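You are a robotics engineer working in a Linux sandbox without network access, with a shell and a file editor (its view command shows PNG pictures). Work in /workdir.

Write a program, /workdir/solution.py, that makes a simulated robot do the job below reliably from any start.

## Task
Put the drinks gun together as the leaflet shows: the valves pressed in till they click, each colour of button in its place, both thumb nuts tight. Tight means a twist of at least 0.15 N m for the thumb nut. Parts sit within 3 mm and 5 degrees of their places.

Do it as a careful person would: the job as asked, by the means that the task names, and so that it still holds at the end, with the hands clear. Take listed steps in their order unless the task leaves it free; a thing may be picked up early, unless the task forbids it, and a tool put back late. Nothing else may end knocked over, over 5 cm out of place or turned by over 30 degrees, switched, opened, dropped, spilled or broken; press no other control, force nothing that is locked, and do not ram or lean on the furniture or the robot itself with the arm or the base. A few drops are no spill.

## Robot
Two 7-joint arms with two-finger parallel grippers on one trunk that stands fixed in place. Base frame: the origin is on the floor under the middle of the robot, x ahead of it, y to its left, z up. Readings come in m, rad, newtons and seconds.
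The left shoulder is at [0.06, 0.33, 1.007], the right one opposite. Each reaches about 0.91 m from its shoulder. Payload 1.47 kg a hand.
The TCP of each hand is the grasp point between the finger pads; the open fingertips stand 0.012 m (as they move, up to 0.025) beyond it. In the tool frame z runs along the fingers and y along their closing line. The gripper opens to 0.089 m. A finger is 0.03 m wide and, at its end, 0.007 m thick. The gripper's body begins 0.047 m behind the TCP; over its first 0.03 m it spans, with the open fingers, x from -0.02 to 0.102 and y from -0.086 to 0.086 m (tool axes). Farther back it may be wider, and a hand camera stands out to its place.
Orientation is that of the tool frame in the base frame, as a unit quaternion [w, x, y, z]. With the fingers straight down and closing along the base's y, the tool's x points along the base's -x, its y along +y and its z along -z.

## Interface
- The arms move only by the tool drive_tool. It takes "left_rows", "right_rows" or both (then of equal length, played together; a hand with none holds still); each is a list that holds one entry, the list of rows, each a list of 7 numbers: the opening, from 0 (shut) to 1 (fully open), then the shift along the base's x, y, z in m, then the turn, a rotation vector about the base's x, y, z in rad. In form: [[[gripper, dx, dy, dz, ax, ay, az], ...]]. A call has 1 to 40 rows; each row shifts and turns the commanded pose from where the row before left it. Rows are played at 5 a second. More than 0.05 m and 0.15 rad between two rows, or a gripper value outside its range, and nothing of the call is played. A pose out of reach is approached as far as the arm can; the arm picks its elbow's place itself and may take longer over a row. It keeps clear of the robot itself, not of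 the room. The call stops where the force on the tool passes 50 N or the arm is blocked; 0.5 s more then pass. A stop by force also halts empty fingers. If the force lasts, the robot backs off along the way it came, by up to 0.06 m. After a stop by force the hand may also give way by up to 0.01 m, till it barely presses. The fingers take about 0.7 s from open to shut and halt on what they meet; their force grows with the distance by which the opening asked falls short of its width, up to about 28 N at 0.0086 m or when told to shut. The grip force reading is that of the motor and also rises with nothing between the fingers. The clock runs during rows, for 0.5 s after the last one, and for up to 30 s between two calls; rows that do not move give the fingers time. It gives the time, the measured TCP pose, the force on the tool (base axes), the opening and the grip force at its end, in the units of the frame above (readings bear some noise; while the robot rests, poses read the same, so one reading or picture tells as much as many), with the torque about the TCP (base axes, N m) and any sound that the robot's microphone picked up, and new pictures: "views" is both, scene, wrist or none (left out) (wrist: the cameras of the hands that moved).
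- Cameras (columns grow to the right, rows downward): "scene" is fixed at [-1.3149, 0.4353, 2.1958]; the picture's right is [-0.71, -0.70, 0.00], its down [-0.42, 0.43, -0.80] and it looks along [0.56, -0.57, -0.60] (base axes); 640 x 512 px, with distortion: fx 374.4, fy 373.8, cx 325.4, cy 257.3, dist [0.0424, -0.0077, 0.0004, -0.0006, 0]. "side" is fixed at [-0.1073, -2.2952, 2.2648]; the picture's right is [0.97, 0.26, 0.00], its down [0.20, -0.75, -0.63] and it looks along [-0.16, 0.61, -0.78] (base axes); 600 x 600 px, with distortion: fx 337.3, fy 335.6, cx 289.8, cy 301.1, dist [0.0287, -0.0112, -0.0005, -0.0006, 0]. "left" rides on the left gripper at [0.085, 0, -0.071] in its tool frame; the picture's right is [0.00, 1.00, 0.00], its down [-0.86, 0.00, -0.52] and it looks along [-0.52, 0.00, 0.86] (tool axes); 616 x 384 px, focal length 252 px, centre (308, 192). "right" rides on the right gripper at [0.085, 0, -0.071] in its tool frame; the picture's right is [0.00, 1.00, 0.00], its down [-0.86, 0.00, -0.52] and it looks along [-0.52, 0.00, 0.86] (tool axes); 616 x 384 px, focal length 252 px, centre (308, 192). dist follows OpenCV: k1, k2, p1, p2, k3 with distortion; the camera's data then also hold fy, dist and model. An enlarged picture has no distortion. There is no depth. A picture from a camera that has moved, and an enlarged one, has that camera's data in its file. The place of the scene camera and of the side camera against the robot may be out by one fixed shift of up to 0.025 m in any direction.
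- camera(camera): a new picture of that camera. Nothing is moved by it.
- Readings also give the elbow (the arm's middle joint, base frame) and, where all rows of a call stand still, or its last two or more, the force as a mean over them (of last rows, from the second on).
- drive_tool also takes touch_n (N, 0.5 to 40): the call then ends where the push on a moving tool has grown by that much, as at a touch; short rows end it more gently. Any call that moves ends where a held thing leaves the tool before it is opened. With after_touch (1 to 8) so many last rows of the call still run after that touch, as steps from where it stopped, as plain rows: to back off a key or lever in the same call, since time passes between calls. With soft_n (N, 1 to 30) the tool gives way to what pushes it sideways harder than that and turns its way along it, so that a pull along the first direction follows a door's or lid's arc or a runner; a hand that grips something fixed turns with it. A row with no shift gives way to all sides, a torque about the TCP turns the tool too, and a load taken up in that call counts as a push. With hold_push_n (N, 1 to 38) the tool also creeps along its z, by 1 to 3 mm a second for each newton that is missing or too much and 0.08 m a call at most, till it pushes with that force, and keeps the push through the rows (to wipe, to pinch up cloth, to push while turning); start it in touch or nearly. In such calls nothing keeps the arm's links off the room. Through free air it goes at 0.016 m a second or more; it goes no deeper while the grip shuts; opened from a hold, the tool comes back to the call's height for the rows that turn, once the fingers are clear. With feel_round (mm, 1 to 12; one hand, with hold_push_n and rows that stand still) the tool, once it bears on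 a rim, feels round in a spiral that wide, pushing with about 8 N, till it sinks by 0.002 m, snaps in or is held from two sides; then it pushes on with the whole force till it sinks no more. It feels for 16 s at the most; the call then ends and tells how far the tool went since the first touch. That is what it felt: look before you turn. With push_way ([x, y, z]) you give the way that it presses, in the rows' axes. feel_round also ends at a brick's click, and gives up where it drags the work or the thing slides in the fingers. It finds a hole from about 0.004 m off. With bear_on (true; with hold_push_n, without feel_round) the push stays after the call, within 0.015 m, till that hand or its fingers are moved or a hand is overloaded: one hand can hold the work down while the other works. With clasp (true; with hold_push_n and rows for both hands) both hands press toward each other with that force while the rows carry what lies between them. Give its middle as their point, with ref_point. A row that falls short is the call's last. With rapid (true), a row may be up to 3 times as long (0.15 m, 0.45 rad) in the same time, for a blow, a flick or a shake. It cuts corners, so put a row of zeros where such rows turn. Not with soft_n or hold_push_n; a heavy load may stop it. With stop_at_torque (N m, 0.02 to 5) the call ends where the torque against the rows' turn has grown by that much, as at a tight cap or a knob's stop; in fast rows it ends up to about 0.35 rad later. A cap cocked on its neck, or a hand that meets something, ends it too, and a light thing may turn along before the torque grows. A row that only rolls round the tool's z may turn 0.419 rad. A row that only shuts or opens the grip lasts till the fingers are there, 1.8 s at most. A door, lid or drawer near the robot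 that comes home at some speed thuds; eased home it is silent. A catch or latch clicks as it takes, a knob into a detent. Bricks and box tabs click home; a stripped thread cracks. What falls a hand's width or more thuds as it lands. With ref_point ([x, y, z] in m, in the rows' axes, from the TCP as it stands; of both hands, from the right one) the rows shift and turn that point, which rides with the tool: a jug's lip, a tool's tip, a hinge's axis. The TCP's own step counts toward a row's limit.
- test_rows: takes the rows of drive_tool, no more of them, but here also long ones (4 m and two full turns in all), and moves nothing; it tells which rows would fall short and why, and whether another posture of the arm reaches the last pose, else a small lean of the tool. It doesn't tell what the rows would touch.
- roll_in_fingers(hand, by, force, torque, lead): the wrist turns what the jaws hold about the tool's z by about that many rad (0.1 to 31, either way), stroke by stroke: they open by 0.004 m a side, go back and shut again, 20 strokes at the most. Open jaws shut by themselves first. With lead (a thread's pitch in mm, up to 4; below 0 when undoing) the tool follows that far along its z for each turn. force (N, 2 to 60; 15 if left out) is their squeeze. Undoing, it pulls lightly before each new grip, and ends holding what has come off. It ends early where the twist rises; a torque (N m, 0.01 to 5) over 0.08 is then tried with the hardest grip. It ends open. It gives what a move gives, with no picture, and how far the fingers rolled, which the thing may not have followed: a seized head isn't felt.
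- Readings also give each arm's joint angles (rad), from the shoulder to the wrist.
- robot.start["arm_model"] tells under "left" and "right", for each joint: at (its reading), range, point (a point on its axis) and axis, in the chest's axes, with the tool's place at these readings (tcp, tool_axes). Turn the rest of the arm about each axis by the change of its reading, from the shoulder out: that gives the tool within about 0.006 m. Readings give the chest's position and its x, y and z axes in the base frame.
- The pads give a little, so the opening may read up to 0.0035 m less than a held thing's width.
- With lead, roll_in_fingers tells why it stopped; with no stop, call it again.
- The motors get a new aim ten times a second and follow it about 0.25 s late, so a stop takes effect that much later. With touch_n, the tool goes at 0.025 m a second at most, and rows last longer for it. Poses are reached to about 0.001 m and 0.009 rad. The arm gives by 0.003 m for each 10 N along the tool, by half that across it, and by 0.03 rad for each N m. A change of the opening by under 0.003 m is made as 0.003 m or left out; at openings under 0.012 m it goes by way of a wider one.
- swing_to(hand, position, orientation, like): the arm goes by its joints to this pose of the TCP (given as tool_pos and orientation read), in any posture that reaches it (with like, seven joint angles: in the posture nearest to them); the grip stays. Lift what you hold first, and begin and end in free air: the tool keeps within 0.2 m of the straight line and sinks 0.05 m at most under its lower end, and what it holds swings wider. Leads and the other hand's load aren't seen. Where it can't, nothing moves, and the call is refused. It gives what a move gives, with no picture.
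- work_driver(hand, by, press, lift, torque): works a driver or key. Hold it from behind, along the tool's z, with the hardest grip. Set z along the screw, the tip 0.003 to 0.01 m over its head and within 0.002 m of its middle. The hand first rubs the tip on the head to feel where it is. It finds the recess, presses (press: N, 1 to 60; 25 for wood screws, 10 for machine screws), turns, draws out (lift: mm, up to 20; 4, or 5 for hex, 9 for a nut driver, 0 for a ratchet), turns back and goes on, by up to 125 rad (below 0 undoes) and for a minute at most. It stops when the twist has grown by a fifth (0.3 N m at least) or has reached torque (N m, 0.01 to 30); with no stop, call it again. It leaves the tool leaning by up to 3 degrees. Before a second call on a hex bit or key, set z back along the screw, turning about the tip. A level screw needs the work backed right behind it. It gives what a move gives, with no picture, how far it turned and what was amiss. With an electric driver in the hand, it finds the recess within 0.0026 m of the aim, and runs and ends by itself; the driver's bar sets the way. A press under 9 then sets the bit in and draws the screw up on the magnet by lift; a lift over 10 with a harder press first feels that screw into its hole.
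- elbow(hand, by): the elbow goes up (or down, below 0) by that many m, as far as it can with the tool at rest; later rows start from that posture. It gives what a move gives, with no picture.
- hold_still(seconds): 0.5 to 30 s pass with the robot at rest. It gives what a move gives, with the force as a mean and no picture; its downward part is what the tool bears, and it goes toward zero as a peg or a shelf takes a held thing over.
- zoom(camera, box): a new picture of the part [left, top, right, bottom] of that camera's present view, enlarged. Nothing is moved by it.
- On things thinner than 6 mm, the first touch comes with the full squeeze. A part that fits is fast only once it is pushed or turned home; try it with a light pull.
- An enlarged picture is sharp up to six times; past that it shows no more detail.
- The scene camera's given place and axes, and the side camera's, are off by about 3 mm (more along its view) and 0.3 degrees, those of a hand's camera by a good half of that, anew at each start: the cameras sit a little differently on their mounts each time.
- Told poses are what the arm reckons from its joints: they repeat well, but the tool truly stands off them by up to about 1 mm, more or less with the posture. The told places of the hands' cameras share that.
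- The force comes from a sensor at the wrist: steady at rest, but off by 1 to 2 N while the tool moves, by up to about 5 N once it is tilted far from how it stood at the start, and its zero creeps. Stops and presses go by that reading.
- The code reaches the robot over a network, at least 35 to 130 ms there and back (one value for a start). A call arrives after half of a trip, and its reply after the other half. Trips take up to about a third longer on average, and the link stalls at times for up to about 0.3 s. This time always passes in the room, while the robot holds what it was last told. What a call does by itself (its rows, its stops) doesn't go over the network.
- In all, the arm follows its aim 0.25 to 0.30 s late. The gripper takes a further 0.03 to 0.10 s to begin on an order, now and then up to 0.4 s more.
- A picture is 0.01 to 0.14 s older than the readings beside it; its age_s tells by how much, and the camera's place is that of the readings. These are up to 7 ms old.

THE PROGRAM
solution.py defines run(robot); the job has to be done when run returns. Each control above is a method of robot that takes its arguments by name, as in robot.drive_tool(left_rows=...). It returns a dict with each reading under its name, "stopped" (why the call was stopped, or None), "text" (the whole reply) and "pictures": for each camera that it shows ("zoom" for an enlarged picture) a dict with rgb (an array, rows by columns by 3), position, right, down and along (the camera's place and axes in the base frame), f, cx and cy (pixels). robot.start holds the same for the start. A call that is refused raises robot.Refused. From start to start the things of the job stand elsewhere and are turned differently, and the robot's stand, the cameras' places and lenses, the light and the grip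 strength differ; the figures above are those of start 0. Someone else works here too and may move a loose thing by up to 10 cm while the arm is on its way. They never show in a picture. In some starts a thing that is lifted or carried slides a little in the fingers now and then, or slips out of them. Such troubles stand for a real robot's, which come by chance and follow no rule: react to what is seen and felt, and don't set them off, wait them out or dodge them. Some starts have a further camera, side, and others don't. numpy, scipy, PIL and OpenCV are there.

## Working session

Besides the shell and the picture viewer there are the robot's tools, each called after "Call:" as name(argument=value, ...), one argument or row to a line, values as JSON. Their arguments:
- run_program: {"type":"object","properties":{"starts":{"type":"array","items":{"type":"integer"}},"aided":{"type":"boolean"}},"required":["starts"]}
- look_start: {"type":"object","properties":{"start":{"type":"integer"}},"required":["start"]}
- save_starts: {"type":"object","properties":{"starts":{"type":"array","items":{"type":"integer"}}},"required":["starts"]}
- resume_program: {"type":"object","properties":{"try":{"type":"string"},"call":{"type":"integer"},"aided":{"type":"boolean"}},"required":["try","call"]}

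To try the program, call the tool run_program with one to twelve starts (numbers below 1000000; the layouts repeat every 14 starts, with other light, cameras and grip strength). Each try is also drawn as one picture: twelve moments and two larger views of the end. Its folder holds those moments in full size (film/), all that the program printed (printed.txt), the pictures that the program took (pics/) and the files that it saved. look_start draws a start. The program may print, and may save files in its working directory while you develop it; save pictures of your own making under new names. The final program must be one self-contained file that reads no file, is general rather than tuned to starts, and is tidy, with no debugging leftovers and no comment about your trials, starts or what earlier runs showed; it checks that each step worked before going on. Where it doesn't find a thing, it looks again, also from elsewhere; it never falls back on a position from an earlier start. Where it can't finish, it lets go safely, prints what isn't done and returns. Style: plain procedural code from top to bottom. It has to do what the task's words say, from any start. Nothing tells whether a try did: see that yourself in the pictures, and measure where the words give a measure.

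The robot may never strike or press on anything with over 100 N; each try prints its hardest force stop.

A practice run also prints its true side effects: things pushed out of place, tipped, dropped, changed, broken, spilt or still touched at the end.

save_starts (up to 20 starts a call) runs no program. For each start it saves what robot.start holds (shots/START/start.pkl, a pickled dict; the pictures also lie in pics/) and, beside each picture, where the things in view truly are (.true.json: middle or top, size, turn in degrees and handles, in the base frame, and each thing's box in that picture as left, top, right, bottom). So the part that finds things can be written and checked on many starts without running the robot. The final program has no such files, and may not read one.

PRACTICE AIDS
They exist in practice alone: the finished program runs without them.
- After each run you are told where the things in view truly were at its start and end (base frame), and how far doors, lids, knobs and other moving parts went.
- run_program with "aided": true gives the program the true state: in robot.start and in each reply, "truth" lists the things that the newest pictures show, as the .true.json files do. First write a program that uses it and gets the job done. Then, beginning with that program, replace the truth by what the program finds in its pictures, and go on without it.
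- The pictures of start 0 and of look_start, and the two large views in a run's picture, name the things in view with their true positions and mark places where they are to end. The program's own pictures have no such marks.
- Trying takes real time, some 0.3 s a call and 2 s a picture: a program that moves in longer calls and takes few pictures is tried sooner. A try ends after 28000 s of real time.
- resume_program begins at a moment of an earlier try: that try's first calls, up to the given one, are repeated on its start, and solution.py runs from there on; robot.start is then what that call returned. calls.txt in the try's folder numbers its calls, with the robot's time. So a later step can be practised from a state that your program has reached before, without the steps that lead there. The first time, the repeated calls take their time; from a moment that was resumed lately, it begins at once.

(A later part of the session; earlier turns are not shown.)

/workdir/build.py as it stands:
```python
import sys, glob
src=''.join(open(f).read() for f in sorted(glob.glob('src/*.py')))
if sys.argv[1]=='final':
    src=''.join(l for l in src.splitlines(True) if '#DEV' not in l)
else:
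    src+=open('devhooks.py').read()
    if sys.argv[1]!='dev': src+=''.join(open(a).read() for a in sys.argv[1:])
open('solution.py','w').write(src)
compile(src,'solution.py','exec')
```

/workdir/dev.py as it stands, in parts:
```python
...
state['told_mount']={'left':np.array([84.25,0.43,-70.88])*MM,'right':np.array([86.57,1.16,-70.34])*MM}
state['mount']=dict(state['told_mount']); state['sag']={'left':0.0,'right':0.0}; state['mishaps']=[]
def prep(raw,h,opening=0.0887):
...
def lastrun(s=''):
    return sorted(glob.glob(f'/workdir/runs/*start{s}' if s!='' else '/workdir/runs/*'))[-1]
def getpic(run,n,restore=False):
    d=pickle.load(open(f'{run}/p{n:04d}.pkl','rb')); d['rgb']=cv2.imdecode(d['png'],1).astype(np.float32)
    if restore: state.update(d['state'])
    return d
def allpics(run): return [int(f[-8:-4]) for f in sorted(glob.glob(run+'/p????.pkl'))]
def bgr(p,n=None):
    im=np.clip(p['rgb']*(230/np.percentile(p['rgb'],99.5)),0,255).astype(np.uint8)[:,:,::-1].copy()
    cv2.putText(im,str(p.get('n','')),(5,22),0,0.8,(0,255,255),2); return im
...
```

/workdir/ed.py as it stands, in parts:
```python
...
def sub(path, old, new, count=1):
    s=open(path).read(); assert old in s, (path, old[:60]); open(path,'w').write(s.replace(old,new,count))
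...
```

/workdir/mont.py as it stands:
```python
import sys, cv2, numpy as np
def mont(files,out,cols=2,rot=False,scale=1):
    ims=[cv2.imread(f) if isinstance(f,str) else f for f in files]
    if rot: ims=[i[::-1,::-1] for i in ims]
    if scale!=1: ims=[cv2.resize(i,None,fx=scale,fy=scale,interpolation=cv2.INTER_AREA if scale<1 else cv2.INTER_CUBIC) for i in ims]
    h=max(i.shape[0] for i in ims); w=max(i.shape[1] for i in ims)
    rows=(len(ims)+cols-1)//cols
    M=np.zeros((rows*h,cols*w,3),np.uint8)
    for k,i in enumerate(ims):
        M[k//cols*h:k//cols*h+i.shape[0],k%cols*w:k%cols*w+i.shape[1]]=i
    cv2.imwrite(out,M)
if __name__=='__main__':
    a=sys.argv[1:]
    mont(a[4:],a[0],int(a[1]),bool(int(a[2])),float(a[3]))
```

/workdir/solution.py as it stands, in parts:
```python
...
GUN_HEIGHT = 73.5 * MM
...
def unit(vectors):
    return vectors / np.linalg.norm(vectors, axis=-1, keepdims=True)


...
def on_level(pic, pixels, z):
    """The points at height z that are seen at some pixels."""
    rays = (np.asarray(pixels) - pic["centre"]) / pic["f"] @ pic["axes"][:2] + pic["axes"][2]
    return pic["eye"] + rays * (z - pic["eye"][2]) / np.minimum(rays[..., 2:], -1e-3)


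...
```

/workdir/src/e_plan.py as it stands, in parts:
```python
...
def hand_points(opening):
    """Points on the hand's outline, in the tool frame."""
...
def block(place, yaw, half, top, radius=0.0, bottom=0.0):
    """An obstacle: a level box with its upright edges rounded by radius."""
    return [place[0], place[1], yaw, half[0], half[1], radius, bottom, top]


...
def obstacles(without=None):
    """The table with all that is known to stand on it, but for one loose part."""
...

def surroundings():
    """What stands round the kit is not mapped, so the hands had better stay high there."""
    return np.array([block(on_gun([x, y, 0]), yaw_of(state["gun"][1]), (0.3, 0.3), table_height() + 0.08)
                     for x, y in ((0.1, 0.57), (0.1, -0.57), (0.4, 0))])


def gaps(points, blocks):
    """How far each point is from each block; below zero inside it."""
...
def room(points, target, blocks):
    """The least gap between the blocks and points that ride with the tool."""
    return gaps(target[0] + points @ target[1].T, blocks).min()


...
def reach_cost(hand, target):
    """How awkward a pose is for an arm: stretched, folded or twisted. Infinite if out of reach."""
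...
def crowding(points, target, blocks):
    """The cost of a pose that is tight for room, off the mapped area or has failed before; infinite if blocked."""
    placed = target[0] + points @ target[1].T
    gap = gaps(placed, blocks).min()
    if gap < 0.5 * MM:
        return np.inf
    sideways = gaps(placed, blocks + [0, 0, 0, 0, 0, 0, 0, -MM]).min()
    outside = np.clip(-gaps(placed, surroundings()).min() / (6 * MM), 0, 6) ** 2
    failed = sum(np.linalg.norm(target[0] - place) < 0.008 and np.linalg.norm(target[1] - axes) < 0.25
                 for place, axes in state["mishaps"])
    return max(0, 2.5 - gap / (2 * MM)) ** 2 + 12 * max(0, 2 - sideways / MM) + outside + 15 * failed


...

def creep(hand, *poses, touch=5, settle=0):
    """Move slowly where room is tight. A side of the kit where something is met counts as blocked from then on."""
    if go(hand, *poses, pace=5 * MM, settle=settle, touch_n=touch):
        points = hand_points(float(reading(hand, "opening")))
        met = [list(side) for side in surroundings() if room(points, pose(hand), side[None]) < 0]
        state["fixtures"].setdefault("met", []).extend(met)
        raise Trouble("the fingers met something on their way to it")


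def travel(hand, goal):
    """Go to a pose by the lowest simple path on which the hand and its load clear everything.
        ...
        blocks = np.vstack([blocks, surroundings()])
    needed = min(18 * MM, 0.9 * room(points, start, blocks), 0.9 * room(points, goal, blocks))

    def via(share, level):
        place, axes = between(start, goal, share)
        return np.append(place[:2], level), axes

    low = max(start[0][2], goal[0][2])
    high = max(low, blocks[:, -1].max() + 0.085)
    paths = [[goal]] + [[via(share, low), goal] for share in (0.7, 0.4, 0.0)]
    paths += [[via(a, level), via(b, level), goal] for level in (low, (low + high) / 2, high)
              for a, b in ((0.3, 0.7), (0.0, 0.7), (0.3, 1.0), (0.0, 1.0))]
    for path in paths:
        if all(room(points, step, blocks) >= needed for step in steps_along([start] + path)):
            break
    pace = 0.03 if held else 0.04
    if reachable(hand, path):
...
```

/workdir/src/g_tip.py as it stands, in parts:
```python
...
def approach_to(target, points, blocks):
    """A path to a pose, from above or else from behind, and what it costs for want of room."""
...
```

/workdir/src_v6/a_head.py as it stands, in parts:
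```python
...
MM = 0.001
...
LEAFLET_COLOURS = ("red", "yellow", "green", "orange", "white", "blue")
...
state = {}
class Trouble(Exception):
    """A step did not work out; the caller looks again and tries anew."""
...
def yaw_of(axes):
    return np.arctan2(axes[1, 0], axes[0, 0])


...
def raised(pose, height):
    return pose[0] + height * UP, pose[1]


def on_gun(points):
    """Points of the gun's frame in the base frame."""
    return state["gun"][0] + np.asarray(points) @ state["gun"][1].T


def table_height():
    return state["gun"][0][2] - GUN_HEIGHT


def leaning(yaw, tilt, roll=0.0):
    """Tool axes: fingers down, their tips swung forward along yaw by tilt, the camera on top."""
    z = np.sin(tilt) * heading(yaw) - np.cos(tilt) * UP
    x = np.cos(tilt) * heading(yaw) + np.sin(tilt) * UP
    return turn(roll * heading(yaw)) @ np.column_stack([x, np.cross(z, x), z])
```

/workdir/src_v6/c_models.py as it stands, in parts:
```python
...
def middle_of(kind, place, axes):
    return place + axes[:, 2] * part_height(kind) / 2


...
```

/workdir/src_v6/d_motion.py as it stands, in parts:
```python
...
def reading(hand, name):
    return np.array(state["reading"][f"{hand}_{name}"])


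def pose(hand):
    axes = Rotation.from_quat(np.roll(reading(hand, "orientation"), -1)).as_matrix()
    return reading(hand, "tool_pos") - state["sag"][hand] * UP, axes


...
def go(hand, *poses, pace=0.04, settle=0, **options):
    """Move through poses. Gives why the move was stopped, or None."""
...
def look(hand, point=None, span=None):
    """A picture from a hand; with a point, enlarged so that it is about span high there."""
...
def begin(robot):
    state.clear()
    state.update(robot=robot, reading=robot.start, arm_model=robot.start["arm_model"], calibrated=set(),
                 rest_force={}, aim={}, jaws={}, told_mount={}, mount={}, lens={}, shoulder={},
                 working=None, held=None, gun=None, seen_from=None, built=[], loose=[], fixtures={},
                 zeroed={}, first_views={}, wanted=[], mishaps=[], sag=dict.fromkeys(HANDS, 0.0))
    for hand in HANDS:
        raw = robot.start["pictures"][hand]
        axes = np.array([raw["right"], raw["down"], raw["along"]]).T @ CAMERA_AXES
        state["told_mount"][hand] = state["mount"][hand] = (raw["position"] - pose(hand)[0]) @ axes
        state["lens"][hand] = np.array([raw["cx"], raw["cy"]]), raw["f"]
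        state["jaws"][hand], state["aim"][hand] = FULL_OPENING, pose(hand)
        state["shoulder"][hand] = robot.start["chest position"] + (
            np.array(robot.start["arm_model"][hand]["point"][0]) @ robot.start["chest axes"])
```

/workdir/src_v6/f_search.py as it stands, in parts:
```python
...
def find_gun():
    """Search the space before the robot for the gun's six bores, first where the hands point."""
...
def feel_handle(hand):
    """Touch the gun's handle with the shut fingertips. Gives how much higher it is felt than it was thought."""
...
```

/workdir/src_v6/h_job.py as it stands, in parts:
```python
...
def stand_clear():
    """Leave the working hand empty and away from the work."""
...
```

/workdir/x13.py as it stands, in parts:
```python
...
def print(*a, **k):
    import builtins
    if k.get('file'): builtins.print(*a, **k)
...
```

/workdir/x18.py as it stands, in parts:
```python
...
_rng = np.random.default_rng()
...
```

```bash
cd /workdir && python3 - <<'E'
from ed import sub
sub('src/e_plan.py','''    outside = np.clip(-gaps(placed, surroundings()).min() / (6 * MM), 0, 6) ** 2
''','''    outside = np.interp(-gaps(placed, surroundings()).min() / MM, [0, 21, 33], [0, 7, 36])
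''')
E
grep -il "leaflet\|board" t*.py x*.py | head; grep -h -i -o "leafl[^]]*\][^ ]*" runs/*/log.txt 2>/dev/null | sort | uniq -c | head; python3 - <<'E'
from dev import *
import re
# pictures from the further views, where the board shows
out=[]
for r in sorted(glob.glob('runs/0[2-4]*')):
    for n in allpics(r):
        if len(out)>=6: break
        if 'start61' not in r and 'start84' not in r: break
        p=getpic(r,n)
        if p['eye'][0]>0.75 and p['eye'][2]>1.0: out.append((r,n)); print(r,n,p['eye'],p['f'])
E
cat x20.py | head -30; ls runs/041_start84/pics | tail -30 | tr '\n' ' '
```

```text
t16.py
t33.py
t9.py
x13.py
x14.py
x17.py
x18.py
x20.py
x6.py


import builtins
def run(robot):
    steps = [("valve", [bore]) for bore in BORES] + [("retainer", [np.zeros(3)])]
    steps += [(f"{colour} button", [bore]) for colour, bore in zip(LEAFLET_COLOURS, BORES)]
    steps += [("face plate", [np.zeros(3)]), ("nut", STUDS), ("nut", STUDS)]
    begin(robot)
    state["wanted"] = [name for name, _ in steps]
    find_gun(); state["gun"] = raised(state["gun"], feel_handle(state["working"])); survey_kit(); checkpoint("b0")
    parts = [p for p in state['loose'] if p['kind'] == 'button']
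    part = max(parts, key=lambda p: gaps(p['pose'][0][None], solid(obstacles(p)[1:])).min())
    hand = 'left' if part['pose'][0][1] > 0.015 else 'right'
    use(hand); inspect_gun(hand, 0.0)
    sign = 1
    for tilt, opening, push, ang in [(0, 0, 2, 0), (0, 0, 7, 0), (0.65, 0, 2, 0), (0.65, 0, 7, 0), (0.65, 0, 7, np.pi / 2), (0.3, 0, 4, 0), (0, 0.008, 4, 0), (0.65, 0.008, 4, 0), (0.65, 0.008, 4, np.pi / 2), (1.1, 0, 4, 0), (0.65, 0.014, 4, 0), (0, 0.014, 4, 0)]:
        top = part['pose'][0] + 17 * MM * UP
        state['jaws'][hand] = FULL_OPENING
        travel(hand, raised(corner_pose(top, 0, 0.6, 0.02), 0.05)); measure_loose(hand, part)
        p0 = part['pose'][0]; top = p0 + 17 * MM * UP
        target = corner_pose(top, 0, tilt, opening)
        if tilt == 0: target = top + UP * fingertip(opening), leaning(0, 0)
        state['jaws'][hand] = opening
        travel(hand, raised(target, 0.02)); settle_at(hand, raised(target, 5 * MM))
        feel_down(hand, 10 * MM, touch=2.0)
        if push > 2: bear_down(hand, push)
        f0 = force(hand)[2]; sign = -sign
        go(hand, (state['aim'][hand][0] + sign * 0.012 * heading(ang), target[1]), pace=3 * MM, touch_n=14, settle=1)
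        f1 = force(hand)
        lift(hand, 0.03)
952_zoom.json 952_zoom.png 955_zoom.json 955_zoom.png 958_zoom.json 958_zoom.png 962_zoom.json 962_zoom.png 965_zoom.json 965_zoom.png 968_zoom.json 968_zoom.png 971_zoom.json 971_zoom.png 976_zoom.json 976_zoom.png 979_zoom.json 979_zoom.png 982_zoom.json 982_zoom.png 985_zoom.json 985_zoom.png 988_zoom.json 988_zoom.png 993_zoom.json 993_zoom.png 996_zoom.json 996_zoom.png 999_zoom.json 999_zoom.png 
```

```bash
cd /workdir && cat x18.py; ls runs/035_start1 runs/035_start4 runs/035_start6 runs/035_start13 | grep -v cp_ | tr '\n' ' '; python3 - <<'E'
from dev import *
ims=[]
for r in ('runs/035_start1','runs/035_start4','runs/035_start6','runs/035_start13'):
    n=allpics(r)[-1]; p=getpic(r,n,True); print(r,n,p['eye'],p['f']); ims.append(bgr(p))
cv2.imwrite('pics/m.png',np.vstack([np.hstack(ims[:2]),np.hstack(ims[2:])]))
E
```

```text
# harness: lay round parts on the stand's base plate, then recover them
_rng = np.random.default_rng()
import builtins
def print(*a, **k):
    if k.get('file'): builtins.print(*a, **k)
def _rel(p): return np.round((p - state['gun'][0]) @ state['gun'][1] / MM)
def _drop(part):
    kind = part['kind']; best = None
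    for hand in HANDS:
        for a in np.radians(np.arange(-60, 61, 15)):
            style = (0.0, 0, 0, 0); ang = bearing(hand, part['pose'][0]) + a - yaw_of(part['pose'][1])
            pick = pick_pose(part, ang, style)
            c = pose_cost(hand, pick, hand_points(GRIPS[kind]['take']), obstacles(part)) + _rng.random()
            if best is None or c < best[0]: best = c, dict(hand=hand, pick=pick, pick_turn=ang, style=style, yaw=yaw_of(state['gun'][1]))
    if not np.isfinite(best[0]): return False
    plan = best[1]; hand = plan['hand']; use(hand)
    if hand not in state['calibrated']: inspect_gun(hand, plan['yaw'])
    take(part, plan)
    offset, turned = state['held']['in_hand']; pts = np.vstack([hand_points(state['held']['width'] + 5 * MM), load_points()])
    s = 1 if hand == 'left' else -1
    for _ in range(3000):
        x = _rng.uniform(-140, -72) if _rng.random() < 0.65 else _rng.uniform(-35, 45)
        spot = on_gun(np.array([x, s * _rng.uniform(14, 36), -69 + _rng.uniform(13, 24)]) * MM)
        yaw = yaw_of(state['gun'][1]) - s * _rng.uniform(0.2, 1.7)
        axes = leaning(yaw, _rng.uniform(0.9, 1.2)); target = spot - axes @ middle_of(kind, offset, turned), axes
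        if reach_cost(hand, target) > 4: continue
        path, cost = approach_to(target, yaw, pts, obstacles())
        if cost < 12: break
    else:
        raise Trouble('no drop pose')
    travel(hand, path[0]); go(hand, *path[1:], pace=8 * MM, touch_n=6)
    w = state['held']['width']; state['held'] = None
    set_jaws(hand, w + 5 * MM); go(hand, *path[::-1], pace=8 * MM)
    log('DROP', part['name'], _rel(spot)); return True
def run(robot):
    steps = [("valve", [bore]) for bore in BORES] + [("retainer", [np.zeros(3)])]
    steps += [(f"{colour} button", [bore]) for colour, bore in zip(LEAFLET_COLOURS, BORES)]
    steps += [("face plate", [np.zeros(3)]), ("nut", STUDS), ("nut", STUDS)]
    begin(robot)
    state["wanted"] = [name for name, _ in steps]
    find_gun(); state["gun"] = raised(state["gun"], feel_handle(state["working"])); survey_kit(); checkpoint("b0")
    names = ['nut', 'valve'] + [c + ' button' for c in _rng.permutation(LEAFLET_COLOURS)[:3]] + ['nut']
    for name in names:
        parts = [p for p in state['loose'] if p['name'] == name and 'sure' not in p and not p.get('used')]
        if not parts: continue
        try:
            if not _drop(parts[0]): continue
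        except Trouble as t:
            log('SKIP', t); back_off(); take_stock(); continue
        kind, first, fails = kind_of(name), None, 0
        for attempt in range(5):
            try:
                if attempt: back_off()
                take_stock(); snapshot()
                part = loose_part(name)
                if first is None: first = _rel(middle_of(kind, *part['pose'])), np.round(part['pose'][1][:, 2] @ state['gun'][1], 1)
                n0 = _N[0]; _pk.dump({k: v for k, v in state.items() if k not in ('robot', 'first_views')}, open(f'case{n0}.pkl', 'wb'))
                plan = fetch(part, [(STUDS[1] if kind == 'nut' else BORES[4]) + SEAT_HEIGHTS[kind] * UP])
                held = state['held']; spot = set_down(plan['hand'], clear_spot(plan['hand'], plan['tilt']))
                state['loose'].append(dict(kind=kind, name=name, used=True, pose=(np.append(spot[:2], table_height()), np.eye(3))))
                builtins.print('OK', name, *first, attempt); log('RECOVERED', name); break
            except Trouble as t:
                log('TROUBLE', name, t); fails += 'no hand' in str(t) or 'nowhere' in str(t)
                if fails > 0: attempt = 4
                if attempt == 4:
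                    builtins.print('FAILED', name, first, t, _N[0]); log('FAILED', name); back_off()
                    for p in state['loose']:
                        if p['name'] == name and 'sure' in p: del p['sure']; p['used'] = True
                    if missing(name): state['wanted'].remove(name)
                    break
    stand_clear()
runs/035_start1: calls.txt case161.pkl case415.pkl case84.pkl film.png log.txt p0005.pkl p0006.pkl p0009.pkl p0017.pkl p0020.pkl p0023.pkl p0026.pkl p0029.pkl p0032.pkl p0037.pkl p0045.pkl p0048.pkl p0062.pkl p0065.pkl p0068.pkl p0071.pkl p0074.pkl p0077.pkl p0080.pkl p0083.pkl p0090.pkl p0104.pkl p0107.pkl p0111.pkl p0125.pkl p0139.pkl p0142.pkl p0145.pkl p0148.pkl p0151.pkl p0154.pkl p0157.pkl p0160.pkl p0170.pkl p0173.pkl p0182.pkl p0185.pkl p0194.pkl p0197.pkl p0206.pkl p0209.pkl p0218.pkl p0221.pkl p0230.pkl p0233.pkl p0242.pkl p0245.pkl p0254.pkl p0257.pkl p0263.pkl p0277.pkl p0280.pkl p0283.pkl p0286.pkl p0289.pkl p0292.pkl p0295.pkl p0298.pkl p0301.pkl p0304.pkl p0307.pkl p0310.pkl p0313.pkl p0316.pkl p0319.pkl p0322.pkl p0325.pkl p0328.pkl p0331.pkl p0334.pkl p0337.pkl p0340.pkl p0343.pkl p0346.pkl p0349.pkl p0352.pkl p0355.pkl p0358.pkl p0363.pkl p0366.pkl p0369.pkl p0372.pkl p0375.pkl p0378.pkl p0381.pkl p0384.pkl p0387.pkl p0390.pkl p0393.pkl p0396.pkl p0399.pkl p0402.pkl p0405.pkl p0408.pkl p0411.pkl p0414.pkl p0424.pkl p0427.pkl p0436.pkl p0439.pkl p0443.pkl p0457.pkl p0460.pkl p0464.pkl p0478.pkl p0481.pkl p0485.pkl p0499.pkl p0509.pkl p0512.pkl p0515.pkl p0518.pkl p0521.pkl p0524.pkl p0527.pkl p0530.pkl p0533.pkl p0536.pkl p0539.pkl p0542.pkl p0545.pkl p0548.pkl p0551.pkl p0554.pkl p0557.pkl p0560.pkl p0563.pkl p0566.pkl p0571.pkl p0574.pkl p0579.pkl p0582.pkl p0585.pkl p0588.pkl p0593.pkl p0596.pkl p0599.pkl p0602.pkl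 p0605.pkl p0608.pkl p0613.pkl p0616.pkl p0619.pkl p0622.pkl p0625.pkl p0628.pkl printed.txt solution.py  runs/035_start13: calls.txt case131.pkl case155.pkl case179.pkl case203.pkl case364.pkl case509.pkl case639.pkl case785.pkl case823.pkl case86.pkl film.png log.txt p0005.pkl p0006.pkl p0010.pkl p0011.pkl p0019.pkl p0022.pkl p0025.pkl p0028.pkl p0031.pkl p0034.pkl p0046.pkl p0049.pkl p0064.pkl p0067.pkl p0070.pkl p0073.pkl p0076.pkl p0079.pkl p0082.pkl p0085.pkl p0090.pkl p0104.pkl p0107.pkl p0115.pkl p0118.pkl p0121.pkl p0124.pkl p0127.pkl p0130.pkl p0139.pkl p0142.pkl p0145.pkl p0148.pkl p0151.pkl p0154.pkl p0163.pkl p0166.pkl p0169.pkl p0172.pkl p0175.pkl p0178.pkl p0187.pkl p0190.pkl p0193.pkl p0196.pkl p0199.pkl p0202.pkl p0211.pkl p0223.pkl p0226.pkl p0229.pkl p0232.pkl p0235.pkl p0238.pkl p0241.pkl p0250.pkl p0255.pkl p0258.pkl p0261.pkl p0264.pkl p0267.pkl p0270.pkl p0273.pkl p0276.pkl p0282.pkl p0285.pkl p0288.pkl p0291.pkl p0294.pkl p0297.pkl p0300.pkl p0303.pkl p0306.pkl p0309.pkl p0312.pkl p0315.pkl p0318.pkl p0321.pkl p0324.pkl p0327.pkl p0330.pkl p0333.pkl p0336.pkl p0339.pkl p0342.pkl p0345.pkl p0348.pkl p0351.pkl p0354.pkl p0357.pkl p0360.pkl p0363.pkl p0377.pkl p0380.pkl p0396.pkl p0413.pkl p0424.pkl p0438.pkl p0441.pkl p0454.pkl p0457.pkl p0471.pkl p0483.pkl p0486.pkl p0489.pkl p0492.pkl p0495.pkl p0498.pkl p0501.pkl p0508.pkl p0515.pkl p0529.pkl p0532.pkl p0552.pkl p0558.pkl p0572.pkl p0575.pkl p0588.pkl p0591.pkl p0605.pkl p0617.pkl p0620.pkl p0623.pkl p0626.pkl p0629.pkl p0632.pkl p0635.pkl p0638.pkl p0645.pkl p0648.pkl p0662.pkl p0665.pkl p0669.pkl p0683.pkl p0686.pkl p0690.pkl p0704.pkl p0707.pkl p0711.pkl p0725.pkl p0728.pkl p0732.pkl p0748.pkl p0751.pkl p0763.pkl p0766.pkl p0769.pkl p0772.pkl p0775.pkl p0778.pkl p0781.pkl p0784.pkl p0794.pkl p0797.pkl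 p0801.pkl p0804.pkl p0807.pkl p0810.pkl p0813.pkl p0816.pkl p0819.pkl p0822.pkl p0827.pkl p0841.pkl p0844.pkl p0848.pkl p0862.pkl p0865.pkl p0869.pkl printed.txt solution.py  runs/035_start4: calls.txt case204.pkl case298.pkl case392.pkl case84.pkl film.png log.txt p0005.pkl p0006.pkl p0009.pkl p0017.pkl p0020.pkl p0023.pkl p0026.pkl p0029.pkl p0032.pkl p0037.pkl p0045.pkl p0048.pkl p0062.pkl p0065.pkl p0068.pkl p0071.pkl p0074.pkl p0077.pkl p0080.pkl p0083.pkl p0088.pkl p0102.pkl p0105.pkl p0109.pkl p0123.pkl p0126.pkl p0132.pkl p0135.pkl p0149.pkl p0152.pkl p0156.pkl p0170.pkl p0182.pkl p0185.pkl p0188.pkl p0191.pkl p0194.pkl p0197.pkl p0200.pkl p0203.pkl p0208.pkl p0222.pkl p0225.pkl p0229.pkl p0243.pkl p0246.pkl p0250.pkl p0264.pkl p0276.pkl p0279.pkl p0282.pkl p0285.pkl p0288.pkl p0291.pkl p0294.pkl p0297.pkl p0302.pkl p0316.pkl p0319.pkl p0323.pkl p0337.pkl p0340.pkl p0344.pkl p0358.pkl p0370.pkl p0373.pkl p0376.pkl p0379.pkl p0382.pkl p0385.pkl p0388.pkl p0391.pkl p0396.pkl p0410.pkl p0413.pkl p0417.pkl p0431.pkl p0434.pkl p0438.pkl p0452.pkl p0455.pkl p0459.pkl p0473.pkl p0476.pkl p0480.pkl printed.txt solution.py  runs/035_start6: calls.txt case166.pkl case204.pkl case242.pkl case280.pkl case318.pkl case412.pkl case547.pkl case626.pkl case69.pkl case736.pkl film.png log.txt p0005.pkl p0006.pkl p0009.pkl p0017.pkl p0020.pkl p0023.pkl p0026.pkl p0029.pkl p0032.pkl p0035.pkl p0047.pkl p0050.pkl p0053.pkl p0056.pkl p0059.pkl p0062.pkl p0065.pkl p0068.pkl p0073.pkl p0087.pkl p0090.pkl p0094.pkl p0108.pkl p0111.pkl p0115.pkl p0118.pkl p0132.pkl p0144.pkl p0147.pkl p0150.pkl p0153.pkl p0156.pkl p0159.pkl p0162.pkl p0165.pkl p0175.pkl p0178.pkl p0182.pkl p0185.pkl p0188.pkl p0191.pkl p0194.pkl p0197.pkl p0200.pkl p0203.pkl p0213.pkl p0216.pkl p0220.pkl p0223.pkl p0226.pkl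 p0229.pkl p0232.pkl p0235.pkl p0238.pkl p0241.pkl p0251.pkl p0254.pkl p0258.pkl p0261.pkl p0264.pkl p0267.pkl p0270.pkl p0273.pkl p0276.pkl p0279.pkl p0289.pkl p0292.pkl p0296.pkl p0299.pkl p0302.pkl p0305.pkl p0308.pkl p0311.pkl p0314.pkl p0317.pkl p0322.pkl p0336.pkl p0339.pkl p0343.pkl p0357.pkl p0360.pkl p0364.pkl p0378.pkl p0390.pkl p0393.pkl p0396.pkl p0399.pkl p0402.pkl p0405.pkl p0408.pkl p0411.pkl p0421.pkl p0424.pkl p0433.pkl p0436.pkl p0445.pkl p0448.pkl p0457.pkl p0460.pkl p0464.pkl p0478.pkl p0481.pkl p0485.pkl p0499.pkl p0502.pkl p0506.pkl p0525.pkl p0528.pkl p0531.pkl p0534.pkl p0537.pkl p0540.pkl p0543.pkl p0546.pkl p0560.pkl p0563.pkl p0579.pkl p0587.pkl p0590.pkl p0604.pkl p0607.pkl p0610.pkl p0613.pkl p0616.pkl p0619.pkl p0622.pkl p0625.pkl p0639.pkl p0642.pkl p0656.pkl p0659.pkl p0663.pkl p0677.pkl p0680.pkl p0684.pkl p0700.pkl p0714.pkl p0717.pkl p0720.pkl p0723.pkl p0726.pkl p0729.pkl p0732.pkl p0735.pkl p0740.pkl p0754.pkl p0757.pkl p0763.pkl p0777.pkl p0780.pkl p0794.pkl p0797.pkl printed.txt solution.py runs/035_start1 628 [ 0.49 -0.02  0.94] 910.4
runs/035_start4 480 [ 0.7  -0.11  0.91] 1084.9
runs/035_start6 797 [ 0.66 -0.16  0.92] 1116.7
runs/035_start13 869 [0.56 0.3  0.92] 1105.0
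```

View /workdir/pics/m.png

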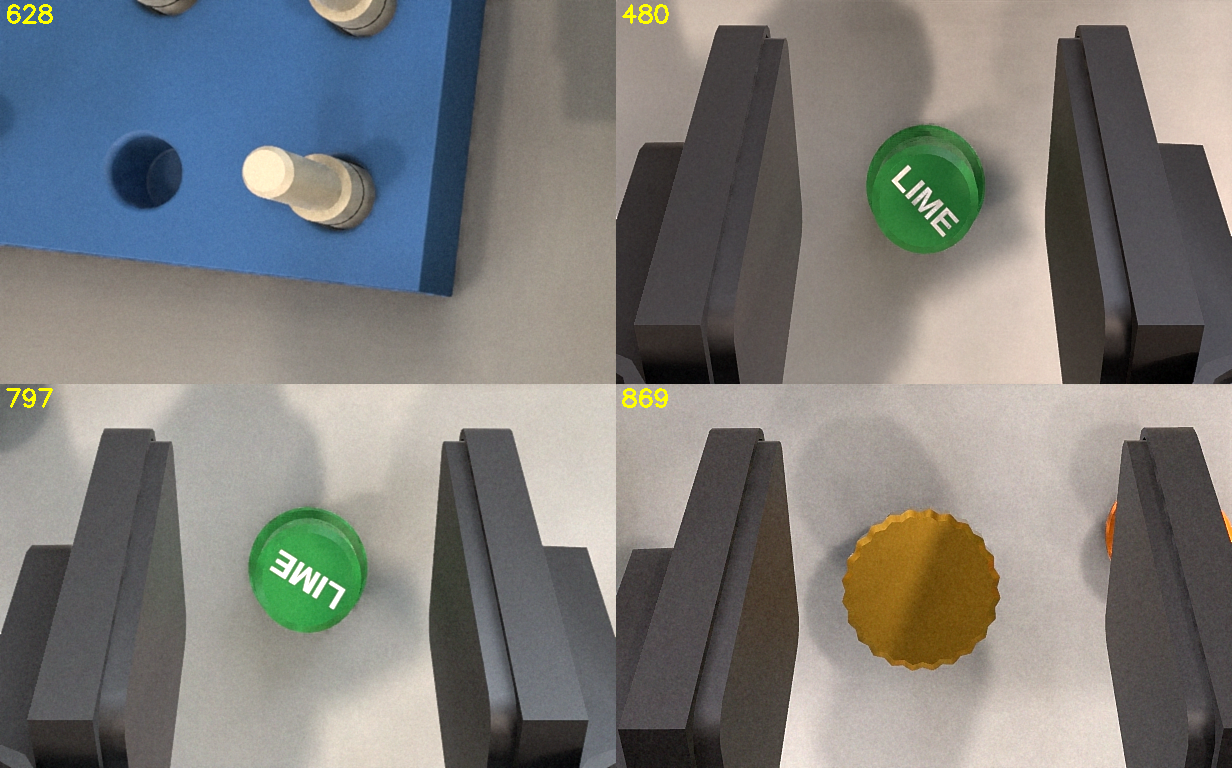

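```bash
cd /workdir && cat > x22.py <<'E'


def run(robot):
    begin(robot)
    find_gun(); state["gun"] = raised(state["gun"], feel_handle(state["working"]))
    hand = state['working']; g = yaw_of(state['gun'][1])
    for y, yaw in ((0.15, -0.3), (-0.15, 0.3), (0, 0)):
        travel(hand, (on_gun([-0.1, y, 0.2]), leaning(g + yaw, 1.2)))
        look(hand)
    print([(t['name'], t['centre'], t.get('size'), t.get('tilt'), t.get('yaw')) for t in _T[0] if not any(k in t['name'] for k in ('button', 'valve', 'nut', 'plate'))])
    stand_clear()
E
python3 build.py x22.py
```

```text
(no output)
```

Call:
run_program(
  starts=[6],
  aided=true,
)

```text
start 6: the program ran to its end; ended at 32 s after 24 calls; force stops 0; side effects: none; picture: runs/045_start6/film.png
truly, at the start (base frame, m): red button middle [0.54, -0.076, 0.738], turned -81.0 degrees; yellow button middle [0.562, -0.189, 0.738], turned -56.0 degrees; green button middle [0.586, -0.093, 0.738], turned -77.0 degrees; orange button middle [0.632, -0.189, 0.738], turned -69.0 degrees; white button middle [0.652, -0.096, 0.738], turned -73.0 degrees; blue button middle [0.578, -0.131, 0.738], turned -92.0 degrees; retainer plate middle [0.694, 0.118, 0.744], turned -75.0 degrees; face plate middle [0.759, -0.097, 0.747], turned -89.0 degrees; valve cartridge middle [0.522, 0.196, 0.749], turned -81.0 degrees; valve cartridge middle [0.528, 0.155, 0.749], turned -81.0 degrees; valve cartridge middle [0.535, 0.113, 0.749], turned -81.0 degrees; valve cartridge middle [0.563, 0.203, 0.749], turned -81.0 degrees; valve cartridge middle [0.57, 0.162, 0.749], turned -81.0 degrees; valve cartridge middle [0.577, 0.12, 0.749], turned -81.0 degrees; thumb nut middle [0.665, 0.206, 0.741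], turned -120.0 degrees; thumb nut middle [0.756, -0.167, 0.741], turned -109.0 degrees
truly, at the end (base frame, m): red button middle [0.54, -0.076, 0.738], turned -81.0 degrees; yellow button middle [0.562, -0.189, 0.738], turned -56.0 degrees; green button middle [0.586, -0.093, 0.738], turned -77.0 degrees; orange button middle [0.632, -0.189, 0.738], turned -69.0 degrees; white button middle [0.652, -0.096, 0.738], turned -73.0 degrees; blue button middle [0.578, -0.131, 0.738], turned -92.0 degrees; retainer plate middle [0.694, 0.118, 0.744], turned -75.0 degrees; face plate middle [0.759, -0.097, 0.747], turned -89.0 degrees; thumb nut middle [0.665, 0.206, 0.741], turned -120.0 degrees; thumb nut middle [0.756, -0.167, 0.741], turned -109.0 degrees; shipping label middle [0.698, 0.355, 0.805], turned -90.0 degrees; valve rack middle [0.549, 0.158, 0.737], turned -81.0 degrees
[]
```

```bash
cd /workdir && cp final_v2.py solution.py && python3 - <<'E'
from dev import *
r=lastrun(6); ns=allpics(r)[-3:]; P=[getpic(r,n,True) for n in ns]
sift=cv2.SIFT_create()
g=[cv2.resize(cv2.cvtColor(p['rgb'].astype(np.uint8),cv2.COLOR_RGB2GRAY),None,fx=2,fy=2,interpolation=cv2.INTER_CUBIC) for p in P]
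F=[sift.detectAndCompute(x,None) for x in g]
pts=[]
for a,b in ((0,2),(1,2)):
    for m,n in cv2.BFMatcher().knnMatch(F[a][1],F[b][1],k=2):
        if m.distance<0.7*n.distance:
            rays=[unit(on_level(P[i],(np.array(F[i][0][k].pt)+.5)/2-.5,0.0)-P[i]['eye']) for i,k in ((a,m.queryIdx),(b,m.trainIdx))]
            t=np.linalg.lstsq(np.array([rays[0],-rays[1]]).T,P[b]['eye']-P[a]['eye'],rcond=None)[0]
            X,Y=P[a]['eye']+t[0]*rays[0],P[b]['eye']+t[1]*rays[1]
            if np.linalg.norm(X-Y)<0.003: pts.append(((X+Y)/2-state['gun'][0])@state['gun'][1]+[0,0,GUN_HEIGHT])
pts=np.array(pts); q=pts[(pts[:,0]>0.09)&(pts[:,0]<0.5)&(pts[:,2]>0.01)]
for _ in range(4):
    A=np.c_[q[:,1:],np.ones(len(q))]; c=np.linalg.lstsq(A,q[:,0],rcond=None)[0]; e=np.abs(A@c-q[:,0]); q=q[e<max(0.004,2*np.median(e))]
print(len(q),'x = y*%.3f + z*%.3f + %.3f'%tuple(c),q.min(0),q.max(0))
cv2.imwrite('pics/m.png',np.hstack([bgr(p) for p in P]))
E
```

```text
370 x = y*-0.058 + z*0.585 + 0.101 [ 0.1  -0.52  0.02] [0.26 0.27 0.26]
```

View /workdir/pics/m.png

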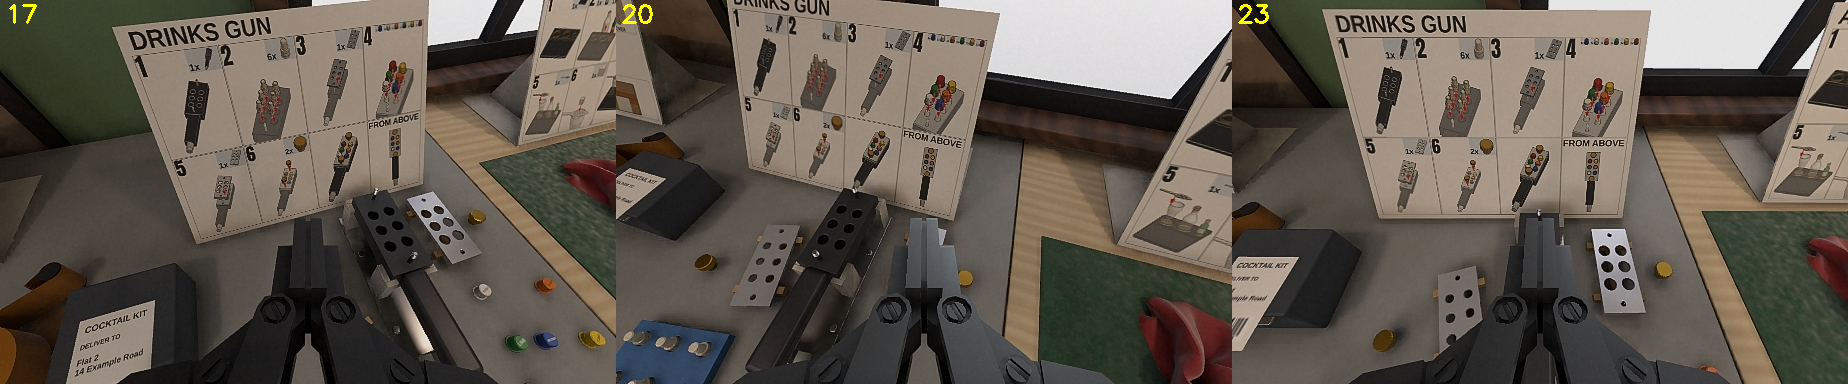

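```bash
cd /workdir && python3 - <<'E'
from ed import sub, block
block('src/e_plan.py','surroundings','''def surroundings():
    """What stands round the kit is not mapped, so the hands had better stay high there, most of all at the leaflet."""
    sides = [(0.1, 0.57, 0.08), (0.1, -0.57, 0.08)] + [(0.4 + 0.033 * step, 0, 0.08 + 0.06 * step) for step in range(4)]
    return np.array([block(on_gun([x, y, 0]), yaw_of(state["gun"][1]), (0.3, 0.3), table_height() + top)
                     for x, y, top in sides])
''')
block('src/e_plan.py','creep','''def creep(hand, *poses, touch=5, settle=0):
    """Move slowly where room is tight. After a touch off the mapped area, the hands keep out of there if they can."""
    if go(hand, *poses, pace=5 * MM, settle=settle, touch_n=touch):
        if room(hand_points(float(reading(hand, "opening"))), pose(hand), surroundings()) < 0:
            state["wariness"] *= 4
        raise Trouble("the fingers met something on their way to it")
''')
sub('src/e_plan.py','''    outside = np.interp(-gaps(placed, surroundings()).min() / MM, [0, 21, 33], [0, 7, 36])
''','''    outside = np.interp(-gaps(placed, surroundings()).min() * state["wariness"] / MM, [0, 21, 33], [0, 7, 36])
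''')
sub('src/e_plan.py','''    high = max(low, blocks[:, -1].max() + 0.085)''','''    high = max(low, obstacles()[:, -1].max() + 0.085)''')
sub('src/d_motion.py','mishaps=[], sag','mishaps=[], wariness=1, sag')
E
sed -i "s/state\['mishaps'\]=\[\]/state['mishaps']=[]; state['wariness']=1/" dev.py
awk 'length>120 && !/#DEV/' src/*.py
python3 - <<'E'
s=open('/workdir/x18.py').read()
i=s.index("    s = 1 if hand == 'left' else -1"); j=s.index("    w = state['held']['width']")
s=s[:i]+'''    s = 1 if hand == 'left' else -1
    for _ in range(6000):
        if _WHERE[0] == 'far': x, y = _rng.uniform(60, 84), s * _rng.uniform(50, 220)
        else: x, y = _rng.uniform(-70, 40), s * _rng.uniform(235, 262)
        spot = on_gun(np.array([x, y, -73.5 + _rng.uniform(20, 30)]) * MM)
        yaw = yaw_of(state['gun'][1]) + _rng.uniform(-1.7, 1.7)
        axes = leaning(yaw, _rng.uniform(0.9, 1.2)); target = spot - axes @ middle_of(kind, offset, turned), axes
        if reach_cost(hand, target) > 4 or room(pts, target, surroundings()) < -4 * MM: continue
        path, cost = approach_to(target, pts, obstacles())
        if cost < 12: break
    else:
        raise Trouble('no drop pose')
    travel(hand, path[0]); go(hand, *path[1:], pace=8 * MM, touch_n=6)
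'''+s[j:]
s=s.replace("_rng = np","_WHERE = ['far']\n_rng = np").replace("    for name in names:\n","    for name in names:\n        _WHERE[0] = 'far' if _rng.random() < (0.7 if 'button' in name else 0.35) else 'side'\n").replace("# harness: lay round parts on the stand's base plate, then recover them","\n\n# harness: lay round parts at the edges")
s=s.replace("['nut', 'valve'] + [c + ' button' for c in _rng.permutation(LEAFLET_COLOURS)[:3]] + ['nut']","['nut', 'valve', 'valve'] + [c + ' button' for c in _rng.permutation(LEAFLET_COLOURS)[:2]] + ['nut']")
open('/workdir/x23.py','w').write(s)
E
python3 build.py x23.py; sed -n '/^def creep/,/^def park/p' src/e_plan.py | head -30
```

```text
def creep(hand, *poses, touch=5, settle=0):
    """Move slowly where room is tight. After a touch off the mapped area, the hands keep out of there if they can."""
    if go(hand, *poses, pace=5 * MM, settle=settle, touch_n=touch):
        if room(hand_points(float(reading(hand, "opening"))), pose(hand), surroundings()) < 0:
            state["wariness"] *= 4
        raise Trouble("the fingers met something on their way to it")


def travel(hand, goal):
    """Go to a pose by the lowest simple path on which the hand and its load clear everything.

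    If the arm can't follow it, or ends up cramped, it swings there from above in an easy posture.
    At the edge of the mapped area it comes down by feel.
    """
    start, blocks, held = state["aim"][hand], obstacles(), state["held"]
    points = np.vstack([hand_points(held["width"]), load_points()]) if held else hand_points(state["jaws"][hand])
    if state["gun"] is not None:
        if room(points, goal, surroundings()) < 8 * MM:
            travel(hand, raised(goal, 0.03))
            creep(hand, goal, settle=2)
            return
        blocks = np.vstack([blocks, surroundings()])
    needed = min(18 * MM, 0.9 * room(points, start, blocks), 0.9 * room(points, goal, blocks))

    def via(share, level):
        place, axes = between(start, goal, share)
        return np.append(place[:2], level), axes

    low = max(start[0][2], goal[0][2])
    high = max(low, obstacles()[:, -1].max() + 0.085)
```

Call:
run_program(
  starts=[6,10,5,3],
  aided=true,
)

```text
start 6: the program ran to its end; ended at 1012 s after 686 calls; force stops 0; side effects: none; picture: runs/046_start6/film.png
truly, at the start (base frame, m): red button middle [0.54, -0.076, 0.738], turned -81.0 degrees; yellow button middle [0.562, -0.189, 0.738], turned -56.0 degrees; green button middle [0.586, -0.093, 0.738], turned -77.0 degrees; orange button middle [0.632, -0.189, 0.738], turned -69.0 degrees; white button middle [0.652, -0.096, 0.738], turned -73.0 degrees; blue button middle [0.578, -0.131, 0.738], turned -92.0 degrees; retainer plate middle [0.694, 0.118, 0.744], turned -75.0 degrees; face plate middle [0.759, -0.097, 0.747], turned -89.0 degrees; valve cartridge middle [0.522, 0.196, 0.749], turned -81.0 degrees; valve cartridge middle [0.528, 0.155, 0.749], turned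 -81.0 degrees; valve cartridge middle [0.535, 0.113, 0.749], turned -81.0 degrees; valve cartridge middle [0.563, 0.203, 0.749], turned -81.0 degrees; valve cartridge middle [0.57, 0.162, 0.749], turned -81.0 degrees; valve cartridge middle [0.577, 0.12, 0.749], turned -81.0 degrees; thumb nut middle [0.665, 0.206, 0.741], turned -120.0 degrees; thumb nut middle [0.756, -0.167, 0.741], turned -109.0 degrees
truly, at the end (base frame, m): red button middle [0.54, -0.076, 0.738], turned -81.0 degrees; yellow button middle [0.562, -0.189, 0.738], turned -56.0 degrees; green button middle [0.586, -0.093, 0.738], turned -77.0 degrees; orange button middle [0.632, -0.189, 0.738], turned -69.0 degrees; white button middle [0.646, -0.084, 0.738], turned -82.0 degrees; blue button middle [0.619, -0.132, 0.738], turned -71.0 degrees; retainer plate middle [0.694, 0.118, 0.744], turned -75.0 degrees; face plate middle [0.759, -0.097, 0.747], turned -89.0 degrees; valve cartridge middle [0.523, 0.197, 0.749], turned -80.0 degrees; valve cartridge middle [0.564, 0.204, 0.749], turned -80.0 degrees; valve cartridge middle [0.571, 0.162, 0.749], turned -80.0 degrees; valve cartridge middle [0.578, 0.121, 0.749], turned -80.0 degrees; thumb nut middle [0.52, -0.134, 0.741], turned 91.0 degrees; thumb nut middle [0.748, -0.167, 0.741], turned -115.0 degrees; shipping label middle [0.698, 0.355, 0.805], turned -90.0 degrees; valve rack middle [0.55, 0.159, 0.737], turned -80.0 degrees
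OK nut [-48. 221. -62.] [-0.  0. -1.] 3
OK valve [-79. 233. -66.] [-0.9 -0.4  0. ] 1
OK valve [  65. -166.  -66.] [-0.9 -0.4  0. ] 1
OK blue button [  64. -164.  -65.] [ 0. -0. -1.] 0
OK white button [  82. -168.  -65.] [0. 0. 1.] 0

start 10: the program ran to its end; ended at 963 s after 658 calls; force stops 0; side effects: none; picture: runs/046_start10/film.png
truly, at the start (base frame, m): red button middle [0.636, -0.136, 0.738], turned -111.0 degrees; yellow button middle [0.51, -0.053, 0.738], turned -83.0 degrees; green button middle [0.602, -0.043, 0.738], turned -57.0 degrees; orange button middle [0.529, -0.159, 0.738], turned -63.0 degrees; white button middle [0.644, -0.076, 0.738], turned -103.0 degrees; blue button middle [0.677, -0.201, 0.738], turned -90.0 degrees; retainer plate middle [0.774, 0.114, 0.744], turned -92.0 degrees; face plate middle [0.759, -0.088, 0.747], turned -101.0 degrees; valve cartridge middle [0.614, 0.178, 0.749], turned -82.0 degrees; valve cartridge middle [0.62, 0.137, 0.749], turned -82.0 degrees; valve cartridge middle [0.626, 0.095, 0.749], turned -82.0 degrees; valve cartridge middle [0.656, 0.184, 0.749], turned -82.0 degrees; valve cartridge middle [0.662, 0.143, 0.749], turned -82.0 degrees; valve cartridge middle [0.668, 0.101, 0.749], turned -82.0 degrees; thumb nut middle [0.767, 0.243, 0.741], turned -88.0 degrees; thumb nut middle [0.723, -0.191, 0.741], turned -85.0 degrees
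truly, at the end (base frame, m): red button middle [0.636, -0.136, 0.738], turned -111.0 degrees; yellow button middle [0.51, -0.053, 0.738], turned -83.0 degrees; green button middle [0.602, -0.043, 0.738], turned -57.0 degrees; orange button middle [0.529, -0.159, 0.738], turned -63.0 degrees; white button middle [0.644, -0.076, 0.738], turned -103.0 degrees; blue button middle [0.571, -0.109, 0.738], turned 37.0 degrees; retainer plate middle [0.774, 0.114, 0.744], turned -93.0 degrees; face plate middle [0.759, -0.088, 0.747], turned -101.0 degrees; valve cartridge middle [0.614, 0.178, 0.749], turned -82.0 degrees; valve cartridge middle [0.62, 0.137, 0.749], turned -82.0 degrees; valve cartridge middle [0.524, 0.215, 0.745], turned 149.0 degrees; valve cartridge middle [0.656, 0.184, 0.749], turned -82.0 degrees; valve cartridge middle [0.814, 0.246, 0.736], turned 80.0 degrees; valve cartridge middle [0.668, 0.101, 0.749], turned -82.0 degrees; thumb nut middle [0.767, 0.243, 0.741], turned -88.0 degrees; thumb nut middle [0.743, -0.185, 0.741], turned -124.0 degrees
OK nut [   7. -205.  -62.] [-0.6  0.8  0. ] 0
FAILED valve (array([ 55., 147., -66.]), array([-0.5, -0.9,  0. ])) the fingers met something on their way to it 359
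OK valve [-45. 226. -66.] [-0.6 -0.8  0. ] 1
OK blue button [ -16. -228.  -65.] [-0.8  0.6 -0.1] 0

start 5: the program ran to its end; ended at 729 s after 478 calls; force stops 0; side effects: none; picture: runs/046_start5/film.png
truly, at the start (base frame, m): red button middle [0.539, -0.062, 0.738], turned -67.0 degrees; yellow button middle [0.656, -0.143, 0.738], turned -73.0 degrees; green button middle [0.589, -0.084, 0.738], turned -102.0 degrees; orange button middle [0.524, -0.146, 0.738], turned -122.0 degrees; white button middle [0.651, -0.094, 0.738], turned -73.0 degrees; blue button middle [0.7, -0.04, 0.738], turned -95.0 degrees; retainer plate middle [0.718, 0.123, 0.744], turned -103.0 degrees; face plate middle [0.746, -0.113, 0.747], turned -90.0 degrees; valve cartridge middle [0.569, 0.199, 0.749], turned -102.0 degrees; valve cartridge middle [0.56, 0.158, 0.749], turned -102.0 degrees; valve cartridge middle [0.551, 0.116, 0.749], turned -102.0 degrees; valve cartridge middle [0.61, 0.19, 0.749], turned -102.0 degrees; valve cartridge middle [0.601, 0.149, 0.749], turned -102.0 degrees; valve cartridge middle [0.592, 0.108, 0.749], turned -102.0 degrees; thumb nut middle [0.749, 0.207, 0.741], turned -89.0 degrees; thumb nut middle [0.705, -0.186, 0.741], turned -100.0 degrees
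truly, at the end (base frame, m): red button middle [0.539, -0.062, 0.738], turned -67.0 degrees; yellow button middle [0.656, -0.143, 0.738], turned -73.0 degrees; green button middle [0.589, -0.084, 0.738], turned -102.0 degrees; orange button middle [0.519, -0.133, 0.738], turned -113.0 degrees; white button middle [0.651, -0.094, 0.738], turned -73.0 degrees; retainer plate middle [0.718, 0.123, 0.744], turned -103.0 degrees; face plate middle [0.746, -0.113, 0.747], turned -90.0 degrees; valve cartridge middle [0.569, 0.199, 0.749], turned -102.0 degrees; valve cartridge middle [0.595, -0.136, 0.745], turned 47.0 degrees; valve cartridge middle [0.696, 0.214, 0.745], turned 122.0 degrees; valve cartridge middle [0.61, 0.19, 0.749], turned -102.0 degrees; valve cartridge middle [0.601, 0.149, 0.749], turned -102.0 degrees; valve cartridge middle [0.592, 0.108, 0.749], turned -102.0 degrees; thumb nut middle [0.771, 0.216, 0.741], turned -132.0 degrees; thumb nut middle [0.572, -0.188, 0.741], turned -75.0 degrees; shipping label middle [0.698, 0.355, 0.805], turned -90.0 degrees
OK nut [ -22. -241.  -63.] [-0.8  0.5  0.4] 0
OK valve [ 11. 227. -66.] [-0.6 -0.8  0. ] 0
OK valve [ 48. 104. -66.] [-1.  -0.1  0. ] 0
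OK orange button [  50. -207.  -65.] [-0.9  0.4 -0.1] 0
OK nut [ -5. 212. -74.] [0. 0. 1.] 0

start 3: the program ran to its end; ended at 522 s after 357 calls; force stops 0; side effects: none; picture: runs/046_start3/film.png
truly, at the start (base frame, m): red button middle [0.583, -0.043, 0.738], turned -66.0 degrees; yellow button middle [0.51, -0.148, 0.738], turned -100.0 degrees; green button middle [0.653, -0.144, 0.738], turned -87.0 degrees; orange button middle [0.55, -0.12, 0.738], turned -106.0 degrees; white button middle [0.673, -0.041, 0.738], turned -73.0 degrees; blue button middle [0.601, -0.137, 0.738], turned -106.0 degrees; retainer plate middle [0.783, 0.126, 0.744], turned -82.0 degrees; face plate middle [0.772, -0.093, 0.747], turned -98.0 degrees; valve cartridge middle [0.626, 0.238, 0.749], turned -88.0 degrees; valve cartridge middle [0.628, 0.196, 0.749], turned -88.0 degrees; valve cartridge middle [0.629, 0.154, 0.749], turned -88.0 degrees; valve cartridge middle [0.668, 0.239, 0.749], turned -88.0 degrees; valve cartridge middle [0.67, 0.198, 0.749], turned -88.0 degrees; valve cartridge middle [0.671, 0.156, 0.749], turned -88.0 degrees; thumb nut middle [0.77, 0.232, 0.741], turned -78.0 degrees; thumb nut middle [0.7, -0.177, 0.741], turned -79.0 degrees
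truly, at the end (base frame, m): red button middle [0.583, -0.043, 0.738], turned -66.0 degrees; yellow button middle [0.51, -0.148, 0.738], turned -100.0 degrees; green button middle [0.653, -0.144, 0.738], turned -87.0 degrees; orange button middle [0.55, -0.12, 0.738], turned -106.0 degrees; white button middle [0.673, -0.041, 0.738], turned -73.0 degrees; blue button middle [0.57, -0.181, 0.738], turned -120.0 degrees; retainer plate middle [0.783, 0.126, 0.744], turned -82.0 degrees; face plate middle [0.772, -0.093, 0.747], turned -98.0 degrees; valve cartridge middle [0.626, 0.238, 0.749], turned -88.0 degrees; valve cartridge middle [0.628, 0.196, 0.749], turned -88.0 degrees; valve cartridge middle [0.545, 0.137, 0.745], turned 84.0 degrees; valve cartridge middle [0.669, 0.239, 0.749], turned -97.0 degrees; valve cartridge middle [0.67, 0.197, 0.749], turned -88.0 degrees; valve cartridge middle [0.546, 0.214, 0.745], turned 101.0 degrees; thumb nut middle [0.77, 0.232, 0.741], turned -78.0 degrees; thumb nut middle [0.856, -0.024, 0.741], turned -19.0 degrees
FAILED nut (array([102., -39., -62.]), array([ 0.,  0., -1.])) no hand has the room and the reach to take it and put it in 69
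OK valve [-27. 243. -66.] [-0.7 -0.8  0. ] 0
OK valve [-20. 247. -66.] [-0.8 -0.6  0. ] 0
OK blue button [ -52. -223.  -65.] [ 0. -0. -1.] 0
```

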